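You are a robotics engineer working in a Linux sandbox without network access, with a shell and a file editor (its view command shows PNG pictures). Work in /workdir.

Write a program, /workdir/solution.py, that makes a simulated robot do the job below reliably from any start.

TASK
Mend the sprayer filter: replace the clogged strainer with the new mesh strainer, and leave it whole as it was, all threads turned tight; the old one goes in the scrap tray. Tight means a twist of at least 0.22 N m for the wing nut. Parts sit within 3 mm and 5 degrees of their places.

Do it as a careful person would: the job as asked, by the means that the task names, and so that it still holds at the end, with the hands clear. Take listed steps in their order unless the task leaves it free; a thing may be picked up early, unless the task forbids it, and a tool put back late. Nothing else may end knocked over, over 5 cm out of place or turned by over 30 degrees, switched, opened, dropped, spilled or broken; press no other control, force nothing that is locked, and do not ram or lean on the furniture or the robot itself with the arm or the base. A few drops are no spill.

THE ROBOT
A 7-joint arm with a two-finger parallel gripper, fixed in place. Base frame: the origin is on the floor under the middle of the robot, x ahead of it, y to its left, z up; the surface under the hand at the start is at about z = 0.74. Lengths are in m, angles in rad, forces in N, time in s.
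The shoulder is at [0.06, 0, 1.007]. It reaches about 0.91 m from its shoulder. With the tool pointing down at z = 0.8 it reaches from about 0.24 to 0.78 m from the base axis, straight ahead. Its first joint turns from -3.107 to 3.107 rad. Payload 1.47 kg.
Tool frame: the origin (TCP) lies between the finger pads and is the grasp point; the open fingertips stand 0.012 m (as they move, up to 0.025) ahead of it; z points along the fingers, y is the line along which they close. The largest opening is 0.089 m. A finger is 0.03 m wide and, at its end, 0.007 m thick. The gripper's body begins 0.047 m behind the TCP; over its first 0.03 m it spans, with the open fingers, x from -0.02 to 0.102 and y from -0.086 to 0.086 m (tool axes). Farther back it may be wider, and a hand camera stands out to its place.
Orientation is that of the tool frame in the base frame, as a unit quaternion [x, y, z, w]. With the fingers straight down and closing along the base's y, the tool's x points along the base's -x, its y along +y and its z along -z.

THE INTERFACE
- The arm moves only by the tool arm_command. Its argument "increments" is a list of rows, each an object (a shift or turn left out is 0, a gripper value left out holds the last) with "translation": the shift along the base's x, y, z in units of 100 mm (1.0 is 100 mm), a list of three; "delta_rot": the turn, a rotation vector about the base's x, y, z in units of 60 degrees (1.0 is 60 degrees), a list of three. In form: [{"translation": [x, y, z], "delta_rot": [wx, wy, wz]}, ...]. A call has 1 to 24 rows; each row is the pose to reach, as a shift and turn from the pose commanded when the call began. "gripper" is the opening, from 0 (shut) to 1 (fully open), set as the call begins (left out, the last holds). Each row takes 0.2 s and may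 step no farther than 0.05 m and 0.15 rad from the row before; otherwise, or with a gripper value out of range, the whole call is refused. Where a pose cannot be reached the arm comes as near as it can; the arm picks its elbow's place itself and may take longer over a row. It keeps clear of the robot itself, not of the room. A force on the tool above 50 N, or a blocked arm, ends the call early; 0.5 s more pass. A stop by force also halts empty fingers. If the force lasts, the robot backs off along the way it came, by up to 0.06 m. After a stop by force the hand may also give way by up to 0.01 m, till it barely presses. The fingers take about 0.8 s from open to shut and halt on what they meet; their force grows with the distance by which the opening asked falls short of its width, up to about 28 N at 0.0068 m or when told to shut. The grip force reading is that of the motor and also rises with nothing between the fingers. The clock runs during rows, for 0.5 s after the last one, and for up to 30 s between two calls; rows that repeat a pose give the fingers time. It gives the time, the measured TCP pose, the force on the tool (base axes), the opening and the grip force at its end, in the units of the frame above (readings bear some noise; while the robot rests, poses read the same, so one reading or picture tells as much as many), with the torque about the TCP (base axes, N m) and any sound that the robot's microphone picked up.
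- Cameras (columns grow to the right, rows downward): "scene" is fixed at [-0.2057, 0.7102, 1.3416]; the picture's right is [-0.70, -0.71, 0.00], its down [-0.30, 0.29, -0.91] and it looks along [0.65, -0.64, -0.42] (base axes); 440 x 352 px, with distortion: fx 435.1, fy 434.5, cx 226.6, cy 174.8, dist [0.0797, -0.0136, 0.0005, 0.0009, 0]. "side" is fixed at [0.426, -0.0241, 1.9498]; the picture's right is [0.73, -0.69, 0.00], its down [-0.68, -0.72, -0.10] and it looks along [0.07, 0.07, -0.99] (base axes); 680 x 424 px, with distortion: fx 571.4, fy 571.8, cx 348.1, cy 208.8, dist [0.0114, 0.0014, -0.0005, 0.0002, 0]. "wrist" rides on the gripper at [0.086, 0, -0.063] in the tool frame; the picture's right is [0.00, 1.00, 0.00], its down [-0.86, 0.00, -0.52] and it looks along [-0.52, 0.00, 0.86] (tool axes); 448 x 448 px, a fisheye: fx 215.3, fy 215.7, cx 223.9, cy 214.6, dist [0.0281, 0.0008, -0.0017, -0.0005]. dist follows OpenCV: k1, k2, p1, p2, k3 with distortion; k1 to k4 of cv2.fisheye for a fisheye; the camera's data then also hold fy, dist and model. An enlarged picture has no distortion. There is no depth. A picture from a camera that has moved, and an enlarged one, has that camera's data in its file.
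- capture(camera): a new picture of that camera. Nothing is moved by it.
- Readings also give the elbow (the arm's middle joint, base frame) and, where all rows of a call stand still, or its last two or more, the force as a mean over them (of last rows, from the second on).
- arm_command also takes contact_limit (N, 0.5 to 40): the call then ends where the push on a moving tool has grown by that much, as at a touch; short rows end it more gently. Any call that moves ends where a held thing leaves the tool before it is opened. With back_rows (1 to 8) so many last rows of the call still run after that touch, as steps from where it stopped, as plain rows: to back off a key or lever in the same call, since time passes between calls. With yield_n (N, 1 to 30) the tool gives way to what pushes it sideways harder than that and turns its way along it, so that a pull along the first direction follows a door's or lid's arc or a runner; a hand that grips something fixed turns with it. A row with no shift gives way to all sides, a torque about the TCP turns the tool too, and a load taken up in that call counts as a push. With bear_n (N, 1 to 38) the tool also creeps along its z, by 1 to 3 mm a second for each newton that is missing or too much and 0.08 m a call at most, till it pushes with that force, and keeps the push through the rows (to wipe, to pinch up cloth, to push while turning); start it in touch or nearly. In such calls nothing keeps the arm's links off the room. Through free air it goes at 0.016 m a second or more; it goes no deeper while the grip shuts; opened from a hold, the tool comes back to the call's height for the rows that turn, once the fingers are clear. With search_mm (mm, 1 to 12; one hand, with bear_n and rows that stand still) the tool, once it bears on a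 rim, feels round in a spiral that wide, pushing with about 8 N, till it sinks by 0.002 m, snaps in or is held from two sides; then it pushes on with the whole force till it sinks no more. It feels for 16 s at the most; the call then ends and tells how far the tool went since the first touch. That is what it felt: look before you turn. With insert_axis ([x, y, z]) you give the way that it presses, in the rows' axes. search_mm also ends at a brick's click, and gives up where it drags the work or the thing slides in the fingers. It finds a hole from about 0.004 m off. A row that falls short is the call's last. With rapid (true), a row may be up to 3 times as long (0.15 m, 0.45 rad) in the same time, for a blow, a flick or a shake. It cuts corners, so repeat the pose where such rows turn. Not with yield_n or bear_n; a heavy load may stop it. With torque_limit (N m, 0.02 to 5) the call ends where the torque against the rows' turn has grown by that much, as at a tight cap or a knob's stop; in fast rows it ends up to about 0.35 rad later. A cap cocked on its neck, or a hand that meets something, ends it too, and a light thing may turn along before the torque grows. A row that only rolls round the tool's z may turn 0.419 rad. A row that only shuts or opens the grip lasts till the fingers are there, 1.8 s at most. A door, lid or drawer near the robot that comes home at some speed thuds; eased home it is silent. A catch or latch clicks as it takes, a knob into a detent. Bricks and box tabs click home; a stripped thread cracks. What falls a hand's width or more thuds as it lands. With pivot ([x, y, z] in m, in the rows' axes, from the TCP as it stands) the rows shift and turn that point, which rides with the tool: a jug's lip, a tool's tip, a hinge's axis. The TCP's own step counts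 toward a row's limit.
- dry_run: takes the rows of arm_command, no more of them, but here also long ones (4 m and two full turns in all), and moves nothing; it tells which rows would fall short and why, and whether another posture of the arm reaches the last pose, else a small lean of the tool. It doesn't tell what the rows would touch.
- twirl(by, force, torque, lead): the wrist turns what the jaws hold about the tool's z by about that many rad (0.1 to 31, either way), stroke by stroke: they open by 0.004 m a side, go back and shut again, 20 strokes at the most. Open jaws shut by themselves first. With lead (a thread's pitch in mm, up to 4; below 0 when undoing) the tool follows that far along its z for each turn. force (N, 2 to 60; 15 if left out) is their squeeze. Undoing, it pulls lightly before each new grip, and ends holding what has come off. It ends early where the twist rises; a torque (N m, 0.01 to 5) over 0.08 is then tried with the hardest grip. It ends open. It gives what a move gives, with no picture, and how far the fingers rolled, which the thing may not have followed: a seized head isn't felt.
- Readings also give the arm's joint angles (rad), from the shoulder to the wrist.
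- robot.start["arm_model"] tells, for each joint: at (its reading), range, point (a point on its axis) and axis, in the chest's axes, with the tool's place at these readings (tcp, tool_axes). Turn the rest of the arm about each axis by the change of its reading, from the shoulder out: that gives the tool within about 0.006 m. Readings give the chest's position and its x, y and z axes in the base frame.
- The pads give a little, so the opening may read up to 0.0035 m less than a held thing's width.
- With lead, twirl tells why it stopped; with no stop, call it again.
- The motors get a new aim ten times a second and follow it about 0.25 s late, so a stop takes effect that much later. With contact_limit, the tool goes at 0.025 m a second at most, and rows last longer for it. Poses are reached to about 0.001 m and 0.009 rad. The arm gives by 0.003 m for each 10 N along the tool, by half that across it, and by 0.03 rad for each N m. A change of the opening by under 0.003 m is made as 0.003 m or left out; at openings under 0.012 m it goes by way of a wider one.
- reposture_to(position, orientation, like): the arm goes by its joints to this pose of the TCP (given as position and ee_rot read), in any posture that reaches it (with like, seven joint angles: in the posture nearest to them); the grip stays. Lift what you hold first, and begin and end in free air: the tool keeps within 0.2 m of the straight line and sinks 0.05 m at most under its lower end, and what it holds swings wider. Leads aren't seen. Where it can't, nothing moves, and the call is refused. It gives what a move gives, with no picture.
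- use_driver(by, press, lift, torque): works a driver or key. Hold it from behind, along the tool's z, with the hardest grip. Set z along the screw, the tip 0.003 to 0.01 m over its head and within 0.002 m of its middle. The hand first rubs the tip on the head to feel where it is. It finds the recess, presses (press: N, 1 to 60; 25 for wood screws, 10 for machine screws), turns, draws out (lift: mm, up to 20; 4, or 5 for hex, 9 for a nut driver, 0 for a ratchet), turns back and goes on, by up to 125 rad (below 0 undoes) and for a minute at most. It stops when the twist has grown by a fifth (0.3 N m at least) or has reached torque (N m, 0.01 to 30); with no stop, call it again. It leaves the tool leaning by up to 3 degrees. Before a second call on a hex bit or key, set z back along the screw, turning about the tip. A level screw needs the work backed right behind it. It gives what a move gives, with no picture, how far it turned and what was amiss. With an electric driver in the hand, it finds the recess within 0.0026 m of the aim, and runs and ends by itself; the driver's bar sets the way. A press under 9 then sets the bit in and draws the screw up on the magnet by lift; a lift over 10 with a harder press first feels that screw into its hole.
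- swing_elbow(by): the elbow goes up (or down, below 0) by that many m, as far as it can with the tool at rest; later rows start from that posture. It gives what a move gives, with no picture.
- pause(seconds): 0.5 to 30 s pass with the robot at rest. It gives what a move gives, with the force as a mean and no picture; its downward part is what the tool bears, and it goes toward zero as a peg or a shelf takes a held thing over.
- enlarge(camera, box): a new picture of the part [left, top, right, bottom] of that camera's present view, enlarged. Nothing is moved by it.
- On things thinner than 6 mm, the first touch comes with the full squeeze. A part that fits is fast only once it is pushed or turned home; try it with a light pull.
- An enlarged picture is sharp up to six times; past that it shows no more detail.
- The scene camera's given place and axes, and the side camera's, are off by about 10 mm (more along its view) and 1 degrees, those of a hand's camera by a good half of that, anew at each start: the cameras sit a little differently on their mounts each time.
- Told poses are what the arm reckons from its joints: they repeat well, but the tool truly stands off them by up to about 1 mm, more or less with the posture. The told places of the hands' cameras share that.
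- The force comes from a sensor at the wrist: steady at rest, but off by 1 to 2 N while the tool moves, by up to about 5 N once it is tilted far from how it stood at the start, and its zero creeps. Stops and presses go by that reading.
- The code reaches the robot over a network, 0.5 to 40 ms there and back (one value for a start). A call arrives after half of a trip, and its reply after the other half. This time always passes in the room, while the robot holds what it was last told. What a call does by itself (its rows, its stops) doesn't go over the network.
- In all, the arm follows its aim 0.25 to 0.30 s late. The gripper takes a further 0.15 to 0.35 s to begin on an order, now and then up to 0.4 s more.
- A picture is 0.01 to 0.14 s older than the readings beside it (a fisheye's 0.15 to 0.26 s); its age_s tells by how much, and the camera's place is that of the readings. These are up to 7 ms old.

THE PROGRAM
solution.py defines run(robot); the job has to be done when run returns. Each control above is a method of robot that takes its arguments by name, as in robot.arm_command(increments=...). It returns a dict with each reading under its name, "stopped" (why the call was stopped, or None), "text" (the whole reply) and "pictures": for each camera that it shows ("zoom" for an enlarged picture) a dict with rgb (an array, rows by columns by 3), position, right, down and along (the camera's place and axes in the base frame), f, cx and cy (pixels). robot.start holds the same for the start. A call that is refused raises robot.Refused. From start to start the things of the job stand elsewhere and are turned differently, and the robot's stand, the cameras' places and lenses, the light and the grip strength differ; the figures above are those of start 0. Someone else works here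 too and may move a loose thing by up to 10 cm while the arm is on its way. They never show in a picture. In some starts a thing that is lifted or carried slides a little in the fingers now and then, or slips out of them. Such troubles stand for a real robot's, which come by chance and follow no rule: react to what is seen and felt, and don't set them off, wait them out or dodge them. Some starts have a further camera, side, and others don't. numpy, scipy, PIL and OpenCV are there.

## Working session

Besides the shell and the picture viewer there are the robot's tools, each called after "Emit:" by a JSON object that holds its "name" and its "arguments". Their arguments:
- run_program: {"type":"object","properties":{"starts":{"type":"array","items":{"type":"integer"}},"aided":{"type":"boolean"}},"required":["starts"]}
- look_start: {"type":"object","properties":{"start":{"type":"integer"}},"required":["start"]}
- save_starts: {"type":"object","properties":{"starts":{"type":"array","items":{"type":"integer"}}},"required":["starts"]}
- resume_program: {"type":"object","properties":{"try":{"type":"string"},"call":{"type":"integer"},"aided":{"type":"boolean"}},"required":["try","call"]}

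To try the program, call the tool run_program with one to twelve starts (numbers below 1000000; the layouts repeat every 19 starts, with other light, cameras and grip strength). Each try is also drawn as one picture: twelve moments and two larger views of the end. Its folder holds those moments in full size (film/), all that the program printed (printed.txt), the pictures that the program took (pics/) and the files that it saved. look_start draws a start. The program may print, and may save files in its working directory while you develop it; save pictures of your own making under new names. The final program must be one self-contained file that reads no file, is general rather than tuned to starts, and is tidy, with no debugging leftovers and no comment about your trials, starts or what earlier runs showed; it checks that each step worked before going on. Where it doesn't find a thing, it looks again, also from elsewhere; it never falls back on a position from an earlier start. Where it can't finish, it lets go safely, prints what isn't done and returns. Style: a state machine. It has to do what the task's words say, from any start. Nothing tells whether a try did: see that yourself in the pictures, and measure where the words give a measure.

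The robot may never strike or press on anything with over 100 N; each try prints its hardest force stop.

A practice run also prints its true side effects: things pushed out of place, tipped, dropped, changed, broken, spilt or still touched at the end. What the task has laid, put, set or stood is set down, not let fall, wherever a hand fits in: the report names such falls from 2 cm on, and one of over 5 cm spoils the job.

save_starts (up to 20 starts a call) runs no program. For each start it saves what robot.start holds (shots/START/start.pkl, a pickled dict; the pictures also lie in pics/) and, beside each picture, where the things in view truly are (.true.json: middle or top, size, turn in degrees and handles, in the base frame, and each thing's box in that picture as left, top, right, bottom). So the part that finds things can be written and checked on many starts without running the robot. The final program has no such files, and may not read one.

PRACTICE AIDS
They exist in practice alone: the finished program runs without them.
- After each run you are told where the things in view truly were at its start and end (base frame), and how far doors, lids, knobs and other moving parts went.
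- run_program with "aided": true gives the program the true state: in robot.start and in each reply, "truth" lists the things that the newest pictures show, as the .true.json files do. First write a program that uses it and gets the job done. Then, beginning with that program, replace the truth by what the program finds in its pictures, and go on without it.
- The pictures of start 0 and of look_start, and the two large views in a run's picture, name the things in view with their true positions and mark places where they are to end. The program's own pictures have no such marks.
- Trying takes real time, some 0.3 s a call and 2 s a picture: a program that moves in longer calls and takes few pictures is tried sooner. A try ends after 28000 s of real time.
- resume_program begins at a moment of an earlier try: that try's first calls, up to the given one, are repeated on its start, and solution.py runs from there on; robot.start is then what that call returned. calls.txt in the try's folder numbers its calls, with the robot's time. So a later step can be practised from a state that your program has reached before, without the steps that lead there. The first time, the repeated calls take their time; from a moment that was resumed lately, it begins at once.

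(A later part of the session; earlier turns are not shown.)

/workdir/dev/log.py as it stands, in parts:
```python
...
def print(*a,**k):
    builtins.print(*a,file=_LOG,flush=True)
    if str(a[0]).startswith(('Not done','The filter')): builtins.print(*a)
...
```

Emit:
{"name": "run_program", "arguments": {"starts": [3023,3024,3025,3026,3027,3028,3029,3030,3031,3032,3033,3034], "aided": false}}

```text
start 3023: the program ran to its end; ended at 958 s after 587 calls; force stops 0; side effects: none; picture: runs/057_start3023/film.png
truly, at the start (base frame, m): mesh strainer middle [0.458, -0.134, 0.778], turned 65.0 degrees; filter housing middle [0.52, 0.02, 0.84], turned -90.0 degrees; clamp bar middle [0.52, 0.02, 0.9], turned -90.0 degrees; wing nut middle [0.52, 0.068, 0.919], turned -90.0 degrees; wing nut middle [0.52, -0.028, 0.919], turned -90.0 degrees; scrap tray top [0.465, 0.253, 0.744], turned -56.0 degrees
truly, at the end (base frame, m): mesh strainer middle [0.52, 0.02, 0.832], turned -25.0 degrees; filter housing middle [0.52, 0.02, 0.84], turned -90.0 degrees; clamp bar middle [0.52, 0.019, 0.9], turned -90.0 degrees; wing nut middle [0.52, 0.068, 0.919], turned -42.0 degrees; wing nut middle [0.52, -0.028, 0.919], turned 143.0 degrees; clogged strainer middle [0.465, 0.252, 0.782], turned -150.0 degrees; scrap tray top [0.465, 0.253, 0.744], turned -56.0 degrees; scrap tray middle [0.465, 0.253, 0.76], turned -56.0 degrees
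The filter is mended.

start 3024: the program ran to its end; ended at 1014 s after 607 calls; force stops 0; side effects: none; picture: runs/057_start3024/film.png
truly, at the start (base frame, m): mesh strainer middle [0.531, -0.033, 0.778], turned 118.0 degrees; filter housing middle [0.52, 0.12, 0.84], turned -90.0 degrees; clamp bar middle [0.52, 0.12, 0.9], turned -90.0 degrees; wing nut middle [0.52, 0.168, 0.919], turned -90.0 degrees; wing nut middle [0.52, 0.072, 0.919], turned -90.0 degrees; scrap tray top [0.554, 0.404, 0.744], turned -50.0 degrees; peg block middle [0.51, -0.15, 0.758], turned -82.0 degrees; leaflet middle [0.757, -0.171, 0.873], turned -75.0 degrees
truly, at the end (base frame, m): mesh strainer middle [0.519, 0.12, 0.832], turned 73.0 degrees; filter housing middle [0.519, 0.12, 0.84], turned -90.0 degrees; clamp bar middle [0.521, 0.12, 0.9], turned -90.0 degrees; wing nut middle [0.52, 0.168, 0.919], turned -91.0 degrees; wing nut middle [0.52, 0.072, 0.919], turned 86.0 degrees; clogged strainer middle [0.554, 0.404, 0.782], turned -152.0 degrees; scrap tray top [0.554, 0.404, 0.744], turned -50.0 degrees; scrap tray middle [0.554, 0.404, 0.76], turned -50.0 degrees
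The filter is mended.

start 3025: the program ran to its end; ended at 1218 s after 715 calls; force stops 0; side effects: none; picture: runs/057_start3025/film.png
truly, at the start (base frame, m): mesh strainer middle [0.443, -0.03, 0.754], turned 2.0 degrees; filter housing middle [0.47, 0.12, 0.84], turned -90.0 degrees; clamp bar middle [0.47, 0.12, 0.9], turned -90.0 degrees; wing nut middle [0.47, 0.168, 0.919], turned -90.0 degrees; wing nut middle [0.47, 0.072, 0.919], turned -90.0 degrees; scrap tray top [0.508, 0.409, 0.744], turned -73.0 degrees
truly, at the end (base frame, m): mesh strainer middle [0.47, 0.119, 0.832], turned -16.0 degrees; filter housing middle [0.47, 0.12, 0.84], turned -89.0 degrees; clamp bar middle [0.47, 0.12, 0.9], turned -90.0 degrees; wing nut middle [0.47, 0.168, 0.919], turned -117.0 degrees; wing nut middle [0.47, 0.072, 0.919], turned -102.0 degrees; clogged strainer middle [0.509, 0.407, 0.782], turned -151.0 degrees; scrap tray top [0.508, 0.409, 0.744], turned -73.0 degrees; scrap tray middle [0.508, 0.409, 0.76], turned -73.0 degrees
The filter is mended.

start 3026: the program ran to its end; ended at 1026 s after 614 calls; force stops 0; side effects: none; picture: runs/057_start3026/film.png
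truly, at the start (base frame, m): mesh strainer middle [0.432, -0.174, 0.778], turned 53.0 degrees; filter housing middle [0.52, 0.02, 0.84], turned -90.0 degrees; clamp bar middle [0.52, 0.02, 0.9], turned -90.0 degrees; wing nut middle [0.52, 0.068, 0.919], turned -90.0 degrees; wing nut middle [0.52, -0.028, 0.919], turned -90.0 degrees; scrap tray top [0.407, 0.269, 0.744], turned -117.0 degrees; scrap tray middle [0.407, 0.269, 0.76], turned -117.0 degrees
truly, at the end (base frame, m): mesh strainer middle [0.52, 0.019, 0.832], turned -37.0 degrees; filter housing middle [0.52, 0.02, 0.84], turned -92.0 degrees; clamp bar middle [0.52, 0.02, 0.9], turned -90.0 degrees; wing nut middle [0.52, 0.068, 0.919], turned -89.0 degrees; wing nut middle [0.52, -0.028, 0.919], turned 84.0 degrees; clogged strainer middle [0.407, 0.268, 0.782], turned -148.0 degrees; scrap tray top [0.407, 0.269, 0.744], turned -117.0 degrees; scrap tray middle [0.407, 0.269, 0.76], turned -117.0 degrees
The filter is mended.

start 3027: the program ran to its end; ended at 1063 s after 634 calls; force stops 0; side effects: none; picture: runs/057_start3027/film.png
truly, at the start (base frame, m): mesh strainer middle [0.285, 0.45, 0.778], turned 75.0 degrees; filter housing middle [0.389, 0.488, 0.84], turned -45.0 degrees; clamp bar middle [0.389, 0.488, 0.9], turned -45.0 degrees; wing nut middle [0.355, 0.522, 0.919], turned -45.0 degrees; wing nut middle [0.423, 0.454, 0.919], turned -45.0 degrees; scrap tray top [0.152, 0.698, 0.744], turned -65.0 degrees
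truly, at the end (base frame, m): mesh strainer middle [0.389, 0.488, 0.832], turned 30.0 degrees; filter housing middle [0.388, 0.488, 0.84], turned -45.0 degrees; clamp bar middle [0.389, 0.487, 0.9], turned -45.0 degrees; wing nut middle [0.355, 0.522, 0.919], turned -47.0 degrees; wing nut middle [0.423, 0.454, 0.919], turned -52.0 degrees; clogged strainer middle [0.152, 0.699, 0.782], turned -96.0 degrees; scrap tray top [0.152, 0.698, 0.744], turned -65.0 degrees; scrap tray middle [0.152, 0.698, 0.76], turned -65.0 degrees
The filter is mended.

start 3028: the program ran to its end; ended at 1012 s after 611 calls; force stops 0; side effects: none; picture: runs/057_start3028/film.png
truly, at the start (base frame, m): mesh strainer middle [0.587, -0.263, 0.778], turned 5.0 degrees; filter housing middle [0.52, 0.07, 0.84], turned -90.0 degrees; clamp bar middle [0.52, 0.07, 0.9], turned -90.0 degrees; wing nut middle [0.52, 0.118, 0.919], turned -90.0 degrees; wing nut middle [0.52, 0.022, 0.919], turned -90.0 degrees; scrap tray top [0.589, 0.343, 0.744], turned -85.0 degrees
truly, at the end (base frame, m): mesh strainer middle [0.519, 0.07, 0.832], turned -81.0 degrees; filter housing middle [0.52, 0.07, 0.84], turned -90.0 degrees; clamp bar middle [0.52, 0.07, 0.9], turned -90.0 degrees; wing nut middle [0.52, 0.118, 0.919], turned 108.0 degrees; wing nut middle [0.52, 0.022, 0.919], turned -123.0 degrees; clogged strainer middle [0.588, 0.343, 0.782], turned -158.0 degrees; scrap tray top [0.589, 0.343, 0.744], turned -85.0 degrees; scrap tray middle [0.589, 0.343, 0.76], turned -85.0 degrees
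The filter is mended.

start 3029: the program ran to its end; ended at 1037 s after 613 calls; force stops 0; side effects: none; picture: runs/057_start3029/film.png
truly, at the start (base frame, m): mesh strainer middle [0.459, -0.068, 0.778], turned 145.0 degrees; filter housing middle [0.52, 0.07, 0.84], turned -90.0 degrees; clamp bar middle [0.52, 0.07, 0.9], turned -90.0 degrees; wing nut middle [0.52, 0.118, 0.919], turned -90.0 degrees; wing nut middle [0.52, 0.022, 0.919], turned -90.0 degrees; scrap tray top [0.627, 0.372, 0.744], turned -107.0 degrees
truly, at the end (base frame, m): mesh strainer middle [0.52, 0.07, 0.832], turned 55.0 degrees; filter housing middle [0.52, 0.07, 0.84], turned -90.0 degrees; clamp bar middle [0.52, 0.069, 0.9], turned -90.0 degrees; wing nut middle [0.52, 0.118, 0.919], turned -90.0 degrees; wing nut middle [0.52, 0.022, 0.919], turned -98.0 degrees; clogged strainer middle [0.628, 0.372, 0.782], turned -149.0 degrees; scrap tray top [0.627, 0.372, 0.744], turned -107.0 degrees; scrap tray middle [0.627, 0.372, 0.76], turned -107.0 degrees
The filter is mended.

start 3030: the program ran to its end; ended at 1001 s after 602 calls; force stops 0; side effects: none; picture: runs/057_start3030/film.png
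truly, at the start (base frame, m): mesh strainer middle [0.653, 0.039, 0.778], turned -179.0 degrees; filter housing middle [0.57, 0.07, 0.84], turned -90.0 degrees; clamp bar middle [0.57, 0.07, 0.9], turned -90.0 degrees; wing nut middle [0.57, 0.118, 0.919], turned -90.0 degrees; wing nut middle [0.57, 0.022, 0.919], turned -90.0 degrees; scrap tray top [0.483, 0.307, 0.744], turned -67.0 degrees; scrap tray middle [0.483, 0.307, 0.76], turned -67.0 degrees
truly, at the end (base frame, m): mesh strainer middle [0.57, 0.07, 0.832], turned 92.0 degrees; filter housing middle [0.57, 0.07, 0.84], turned -90.0 degrees; clamp bar middle [0.57, 0.07, 0.9], turned -90.0 degrees; wing nut middle [0.57, 0.118, 0.919], turned -93.0 degrees; wing nut middle [0.57, 0.022, 0.919], turned 83.0 degrees; clogged strainer middle [0.484, 0.307, 0.782], turned -149.0 degrees; scrap tray top [0.483, 0.307, 0.744], turned -67.0 degrees; scrap tray middle [0.483, 0.307, 0.76], turned -67.0 degrees
The filter is mended.

start 3031: the program ran to its end; ended at 992 s after 593 calls; force stops 0; side effects: none; picture: runs/057_start3031/film.png
truly, at the start (base frame, m): mesh strainer middle [0.589, 0.367, 0.778], turned 90.0 degrees; filter housing middle [0.46, 0.488, 0.84], turned -45.0 degrees; clamp bar middle [0.46, 0.488, 0.9], turned -45.0 degrees; wing nut middle [0.426, 0.522, 0.919], turned -45.0 degrees; wing nut middle [0.493, 0.454, 0.919], turned -45.0 degrees; scrap tray top [0.261, 0.6, 0.744], turned -67.0 degrees
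truly, at the end (base frame, m): mesh strainer middle [0.459, 0.487, 0.832], turned 46.0 degrees; filter housing middle [0.46, 0.488, 0.84], turned -45.0 degrees; clamp bar middle [0.459, 0.488, 0.9], turned -45.0 degrees; wing nut middle [0.426, 0.522, 0.919], turned -70.0 degrees; wing nut middle [0.493, 0.454, 0.919], turned 125.0 degrees; clogged strainer middle [0.26, 0.6, 0.782], turned -115.0 degrees; scrap tray top [0.261, 0.6, 0.744], turned -67.0 degrees; scrap tray middle [0.261, 0.6, 0.76], turned -67.0 degrees
The filter is mended.

start 3032: the program ran to its end; ended at 1117 s after 667 calls; force stops 0; side effects: none; picture: runs/057_start3032/film.png
truly, at the start (base frame, m): mesh strainer middle [0.481, 0.007, 0.778], turned 179.0 degrees; filter housing middle [0.47, 0.17, 0.84], turned -90.0 degrees; clamp bar middle [0.47, 0.17, 0.9], turned -90.0 degrees; wing nut middle [0.47, 0.218, 0.919], turned -90.0 degrees; wing nut middle [0.47, 0.122, 0.919], turned -90.0 degrees; scrap tray top [0.433, 0.499, 0.744], turned -114.0 degrees; scrap tray middle [0.433, 0.499, 0.76], turned -114.0 degrees
truly, at the end (base frame, m): mesh strainer middle [0.47, 0.169, 0.832], turned 88.0 degrees; filter housing middle [0.47, 0.169, 0.84], turned -102.0 degrees; clamp bar middle [0.47, 0.17, 0.9], turned -90.0 degrees; wing nut middle [0.47, 0.218, 0.919], turned -103.0 degrees; wing nut middle [0.47, 0.122, 0.919], turned -82.0 degrees; clogged strainer middle [0.434, 0.5, 0.782], turned -120.0 degrees; scrap tray top [0.433, 0.499, 0.744], turned -114.0 degrees; scrap tray middle [0.433, 0.499, 0.76], turned -114.0 degrees
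The filter is mended.

start 3033: the program ran to its end; ended at 1016 s after 608 calls; force stops 0; side effects: none; picture: runs/057_start3033/film.png
truly, at the start (base frame, m): mesh strainer middle [0.659, 0.175, 0.778], turned 136.0 degrees; filter housing middle [0.389, 0.417, 0.84], turned -45.0 degrees; clamp bar middle [0.389, 0.417, 0.9], turned -45.0 degrees; wing nut middle [0.355, 0.451, 0.919], turned -45.0 degrees; wing nut middle [0.423, 0.383, 0.919], turned -45.0 degrees; scrap tray top [0.15, 0.557, 0.744], turned -11.0 degrees; peg block middle [0.573, 0.219, 0.758], turned -37.0 degrees
truly, at the end (base frame, m): mesh strainer middle [0.389, 0.417, 0.832], turned 113.0 degrees; filter housing middle [0.388, 0.417, 0.84], turned -45.0 degrees; clamp bar middle [0.39, 0.417, 0.9], turned -45.0 degrees; wing nut middle [0.355, 0.451, 0.919], turned -42.0 degrees; wing nut middle [0.423, 0.383, 0.919], turned -58.0 degrees; clogged strainer middle [0.15, 0.556, 0.782], turned -94.0 degrees; scrap tray top [0.15, 0.557, 0.744], turned -11.0 degrees; scrap tray middle [0.15, 0.557, 0.76], turned -11.0 degrees
The filter is mended.

start 3034: the program ran to its end; ended at 965 s after 586 calls; force stops 0; side effects: none; picture: runs/057_start3034/film.png
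truly, at the start (base frame, m): mesh strainer middle [0.367, 0.39, 0.778], turned 10.0 degrees; filter housing middle [0.354, 0.523, 0.84], turned -45.0 degrees; clamp bar middle [0.354, 0.523, 0.9], turned -45.0 degrees; wing nut middle [0.32, 0.557, 0.919], turned -45.0 degrees; wing nut middle [0.387, 0.489, 0.919], turned -45.0 degrees; scrap tray top [0.121, 0.612, 0.744], turned -18.0 degrees
truly, at the end (base frame, m): mesh strainer middle [0.354, 0.523, 0.832], turned -34.0 degrees; filter housing middle [0.353, 0.524, 0.84], turned -45.0 degrees; clamp bar middle [0.354, 0.524, 0.9], turned -45.0 degrees; wing nut middle [0.32, 0.557, 0.919], turned -48.0 degrees; wing nut middle [0.387, 0.489, 0.919], turned -49.0 degrees; clogged strainer middle [0.12, 0.611, 0.782], turned -82.0 degrees; scrap tray top [0.121, 0.612, 0.744], turned -18.0 degrees; scrap tray middle [0.121, 0.612, 0.76], turned -18.0 degrees
The filter is mended.
```

```bash
cd /workdir; md5sum solution.py dev/final_055.py; python3 - <<'E'
import glob
short={'arm_command':'A','pause':'p','enlarge':'E','capture':'C','reposture_to':'R'}
for d in sorted(glob.glob('runs/055_*')+glob.glob('runs/057_*')):
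    names=[l.split()[3] for l in open(d+'/calls.txt') if l.strip()]
    caps=[i for i,n in enumerate(names) if n=='capture' and i>45]
    groups=[i for k,i in enumerate(caps) if k==0 or i-caps[k-1]>8]
    print(d[-4:], [(i+1,''.join(short.get(n,'?') for n in names[i-10:i])) for i in groups])
E
python3 - <<'E'
import cv2,glob,numpy as np
ims=[]
for d in sorted(glob.glob('/workdir/runs/057_*')):
    im=cv2.imread(d+'/film.png')
    c=cv2.resize(im[600:,60:580],(400,308)); cv2.putText(c,d[-4:],(5,20),0,0.7,(0,255,255),2); ims.append(c)
cv2.imwrite('/workdir/dev/ends057.png',np.vstack([np.hstack(ims[k:k+4]) for k in range(0,12,4)]))
E
```

```text
d6af07e456f50f25cbd6fa66c1f0dd5b  solution.py
d6af07e456f50f25cbd6fa66c1f0dd5b  dev/final_055.py
3005 []
3012 [(360, 'AAAAAApEAp')]
3013 []
3014 []
3015 []
3016 []
3017 []
3018 []
3019 []
3020 [(309, 'AAAAApEAAp')]
3021 []
3022 []
3023 []
3024 [(297, 'AAAAAApEAp')]
3025 [(436, 'AAAApEAAAp'), (466, 'AAAApEAAAp')]
3026 []
3027 [(249, 'EAAApEAAAp')]
3028 []
3029 [(306, 'AAAAAApEAp')]
3030 [(302, 'AAAAAApEAp')]
3031 []
3032 [(348, 'AAAApEAAAp')]
3033 [(237, 'ApEApEAAAp')]
3034 []
```

View /workdir/dev/ends057.png

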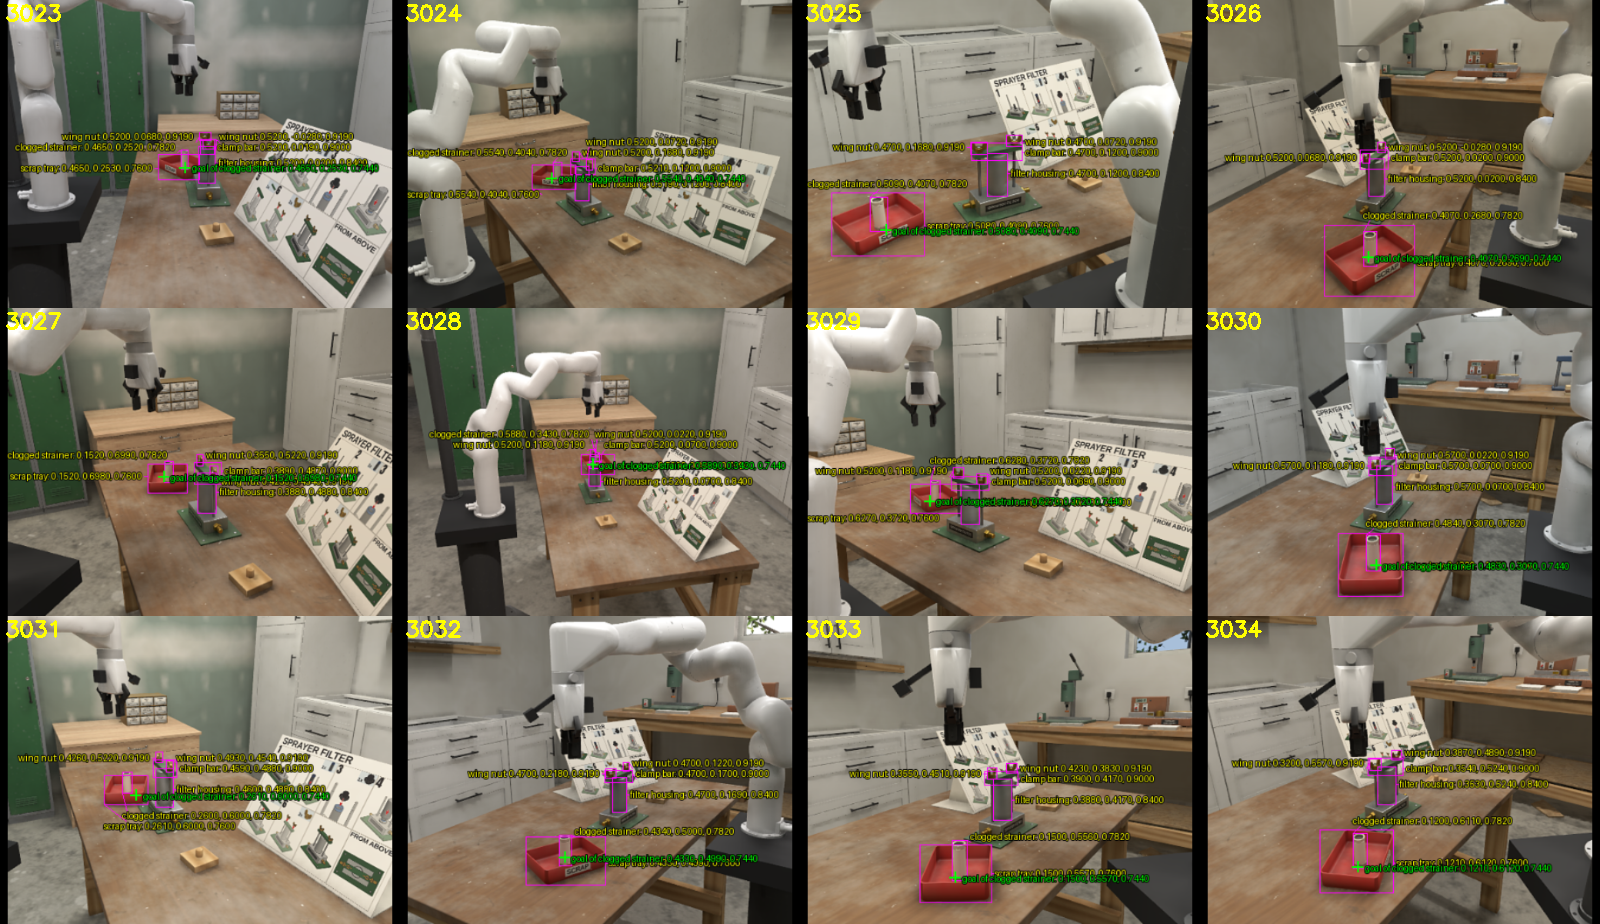

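```bash
cd /workdir; python3 - <<'E'
import glob,cv2,numpy as np,os
ims=[]
for d in sorted(glob.glob('runs/055_*')+glob.glob('runs/057_*')):
    names=[l.split()[3] for l in open(d+'/calls.txt') if l.strip()]
    shots=[i for i,n in enumerate(names) if n in('capture','enlarge')]
    files=[f for f in sorted(glob.glob(d+'/pics/*.png')) if not os.path.basename(f).startswith('000_')]
    caps=[i for i,n in enumerate(names) if n=='capture' and i>45]
    for i in [i for k,i in enumerate(caps) if k==0 or i-caps[k-1]>8]:
        k=shots.index(i)
        if len(files)!=len(shots): print(d,len(files),len(shots))
        for f,tag in ((files[k-1],'before'),(files[k],'search')):
            im=cv2.resize(cv2.imread(f),(300,300)); cv2.putText(im,f'{d[-4:]} #{i+1} {tag}',(4,18),0,0.55,(0,255,255),2); ims.append(im)
cv2.imwrite('dev/searches.png',np.vstack([np.hstack(ims[k:k+4]) for k in range(0,20,4)]))
E
```

```text
(no output)
```

View /workdir/dev/searches.png

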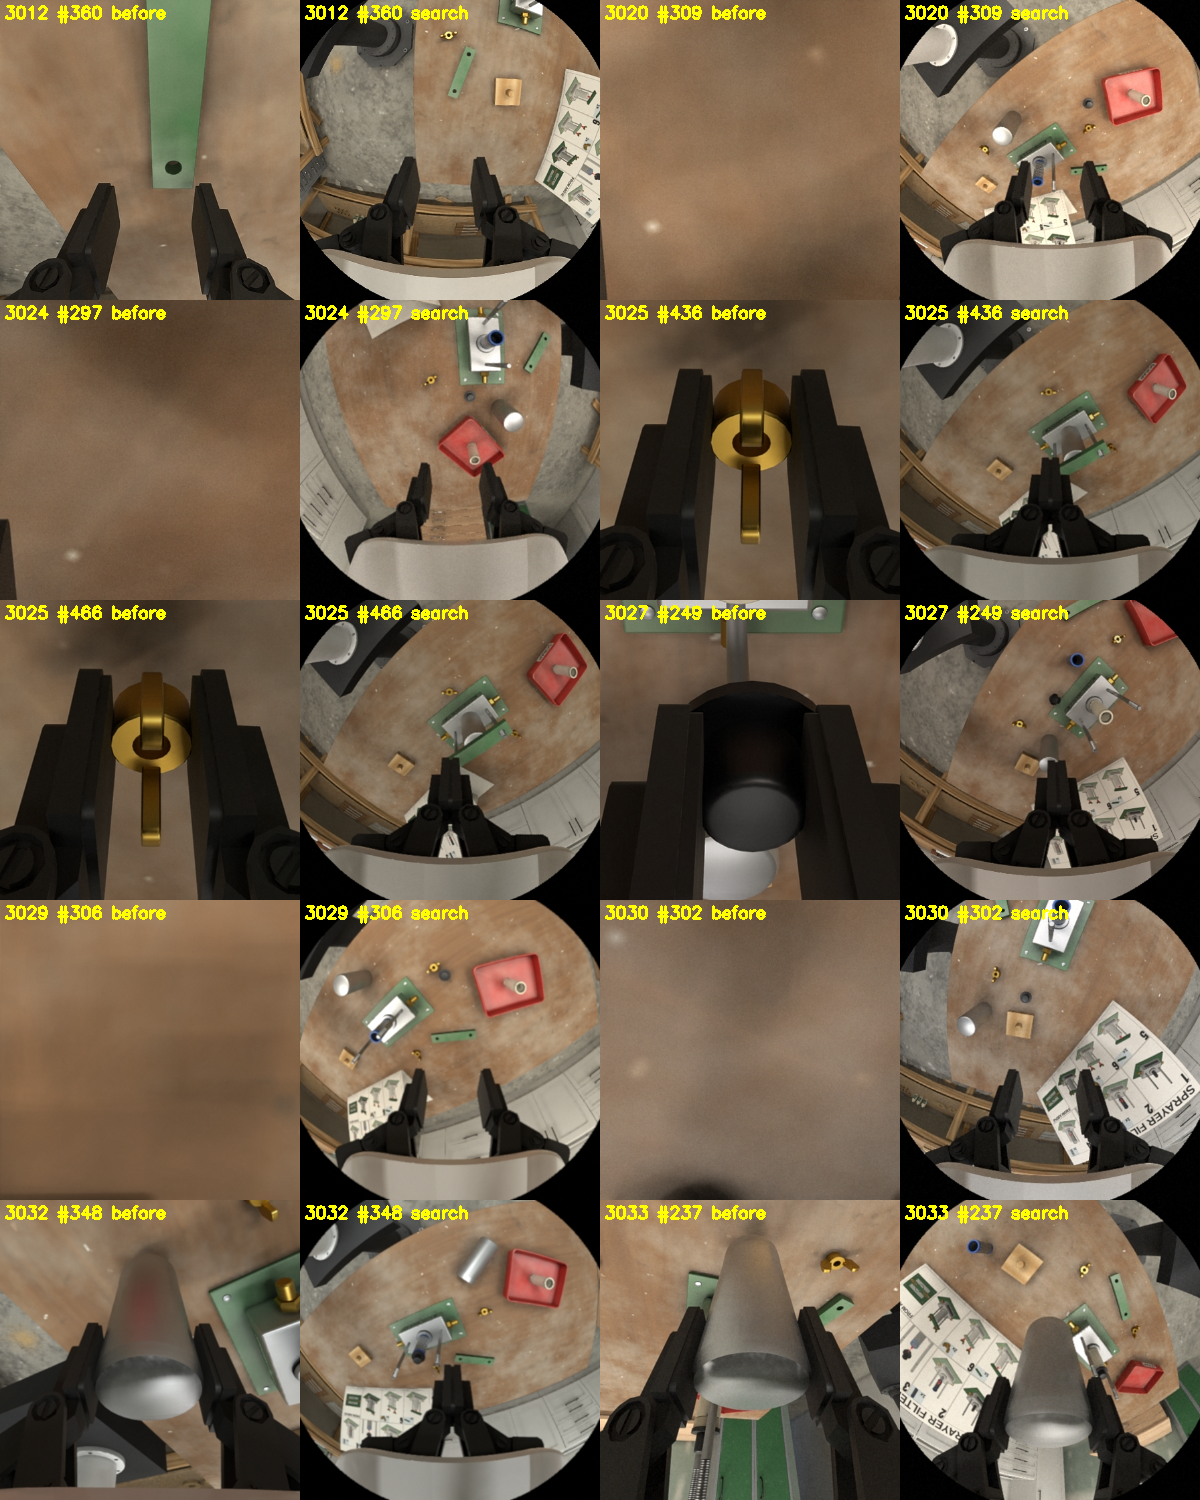

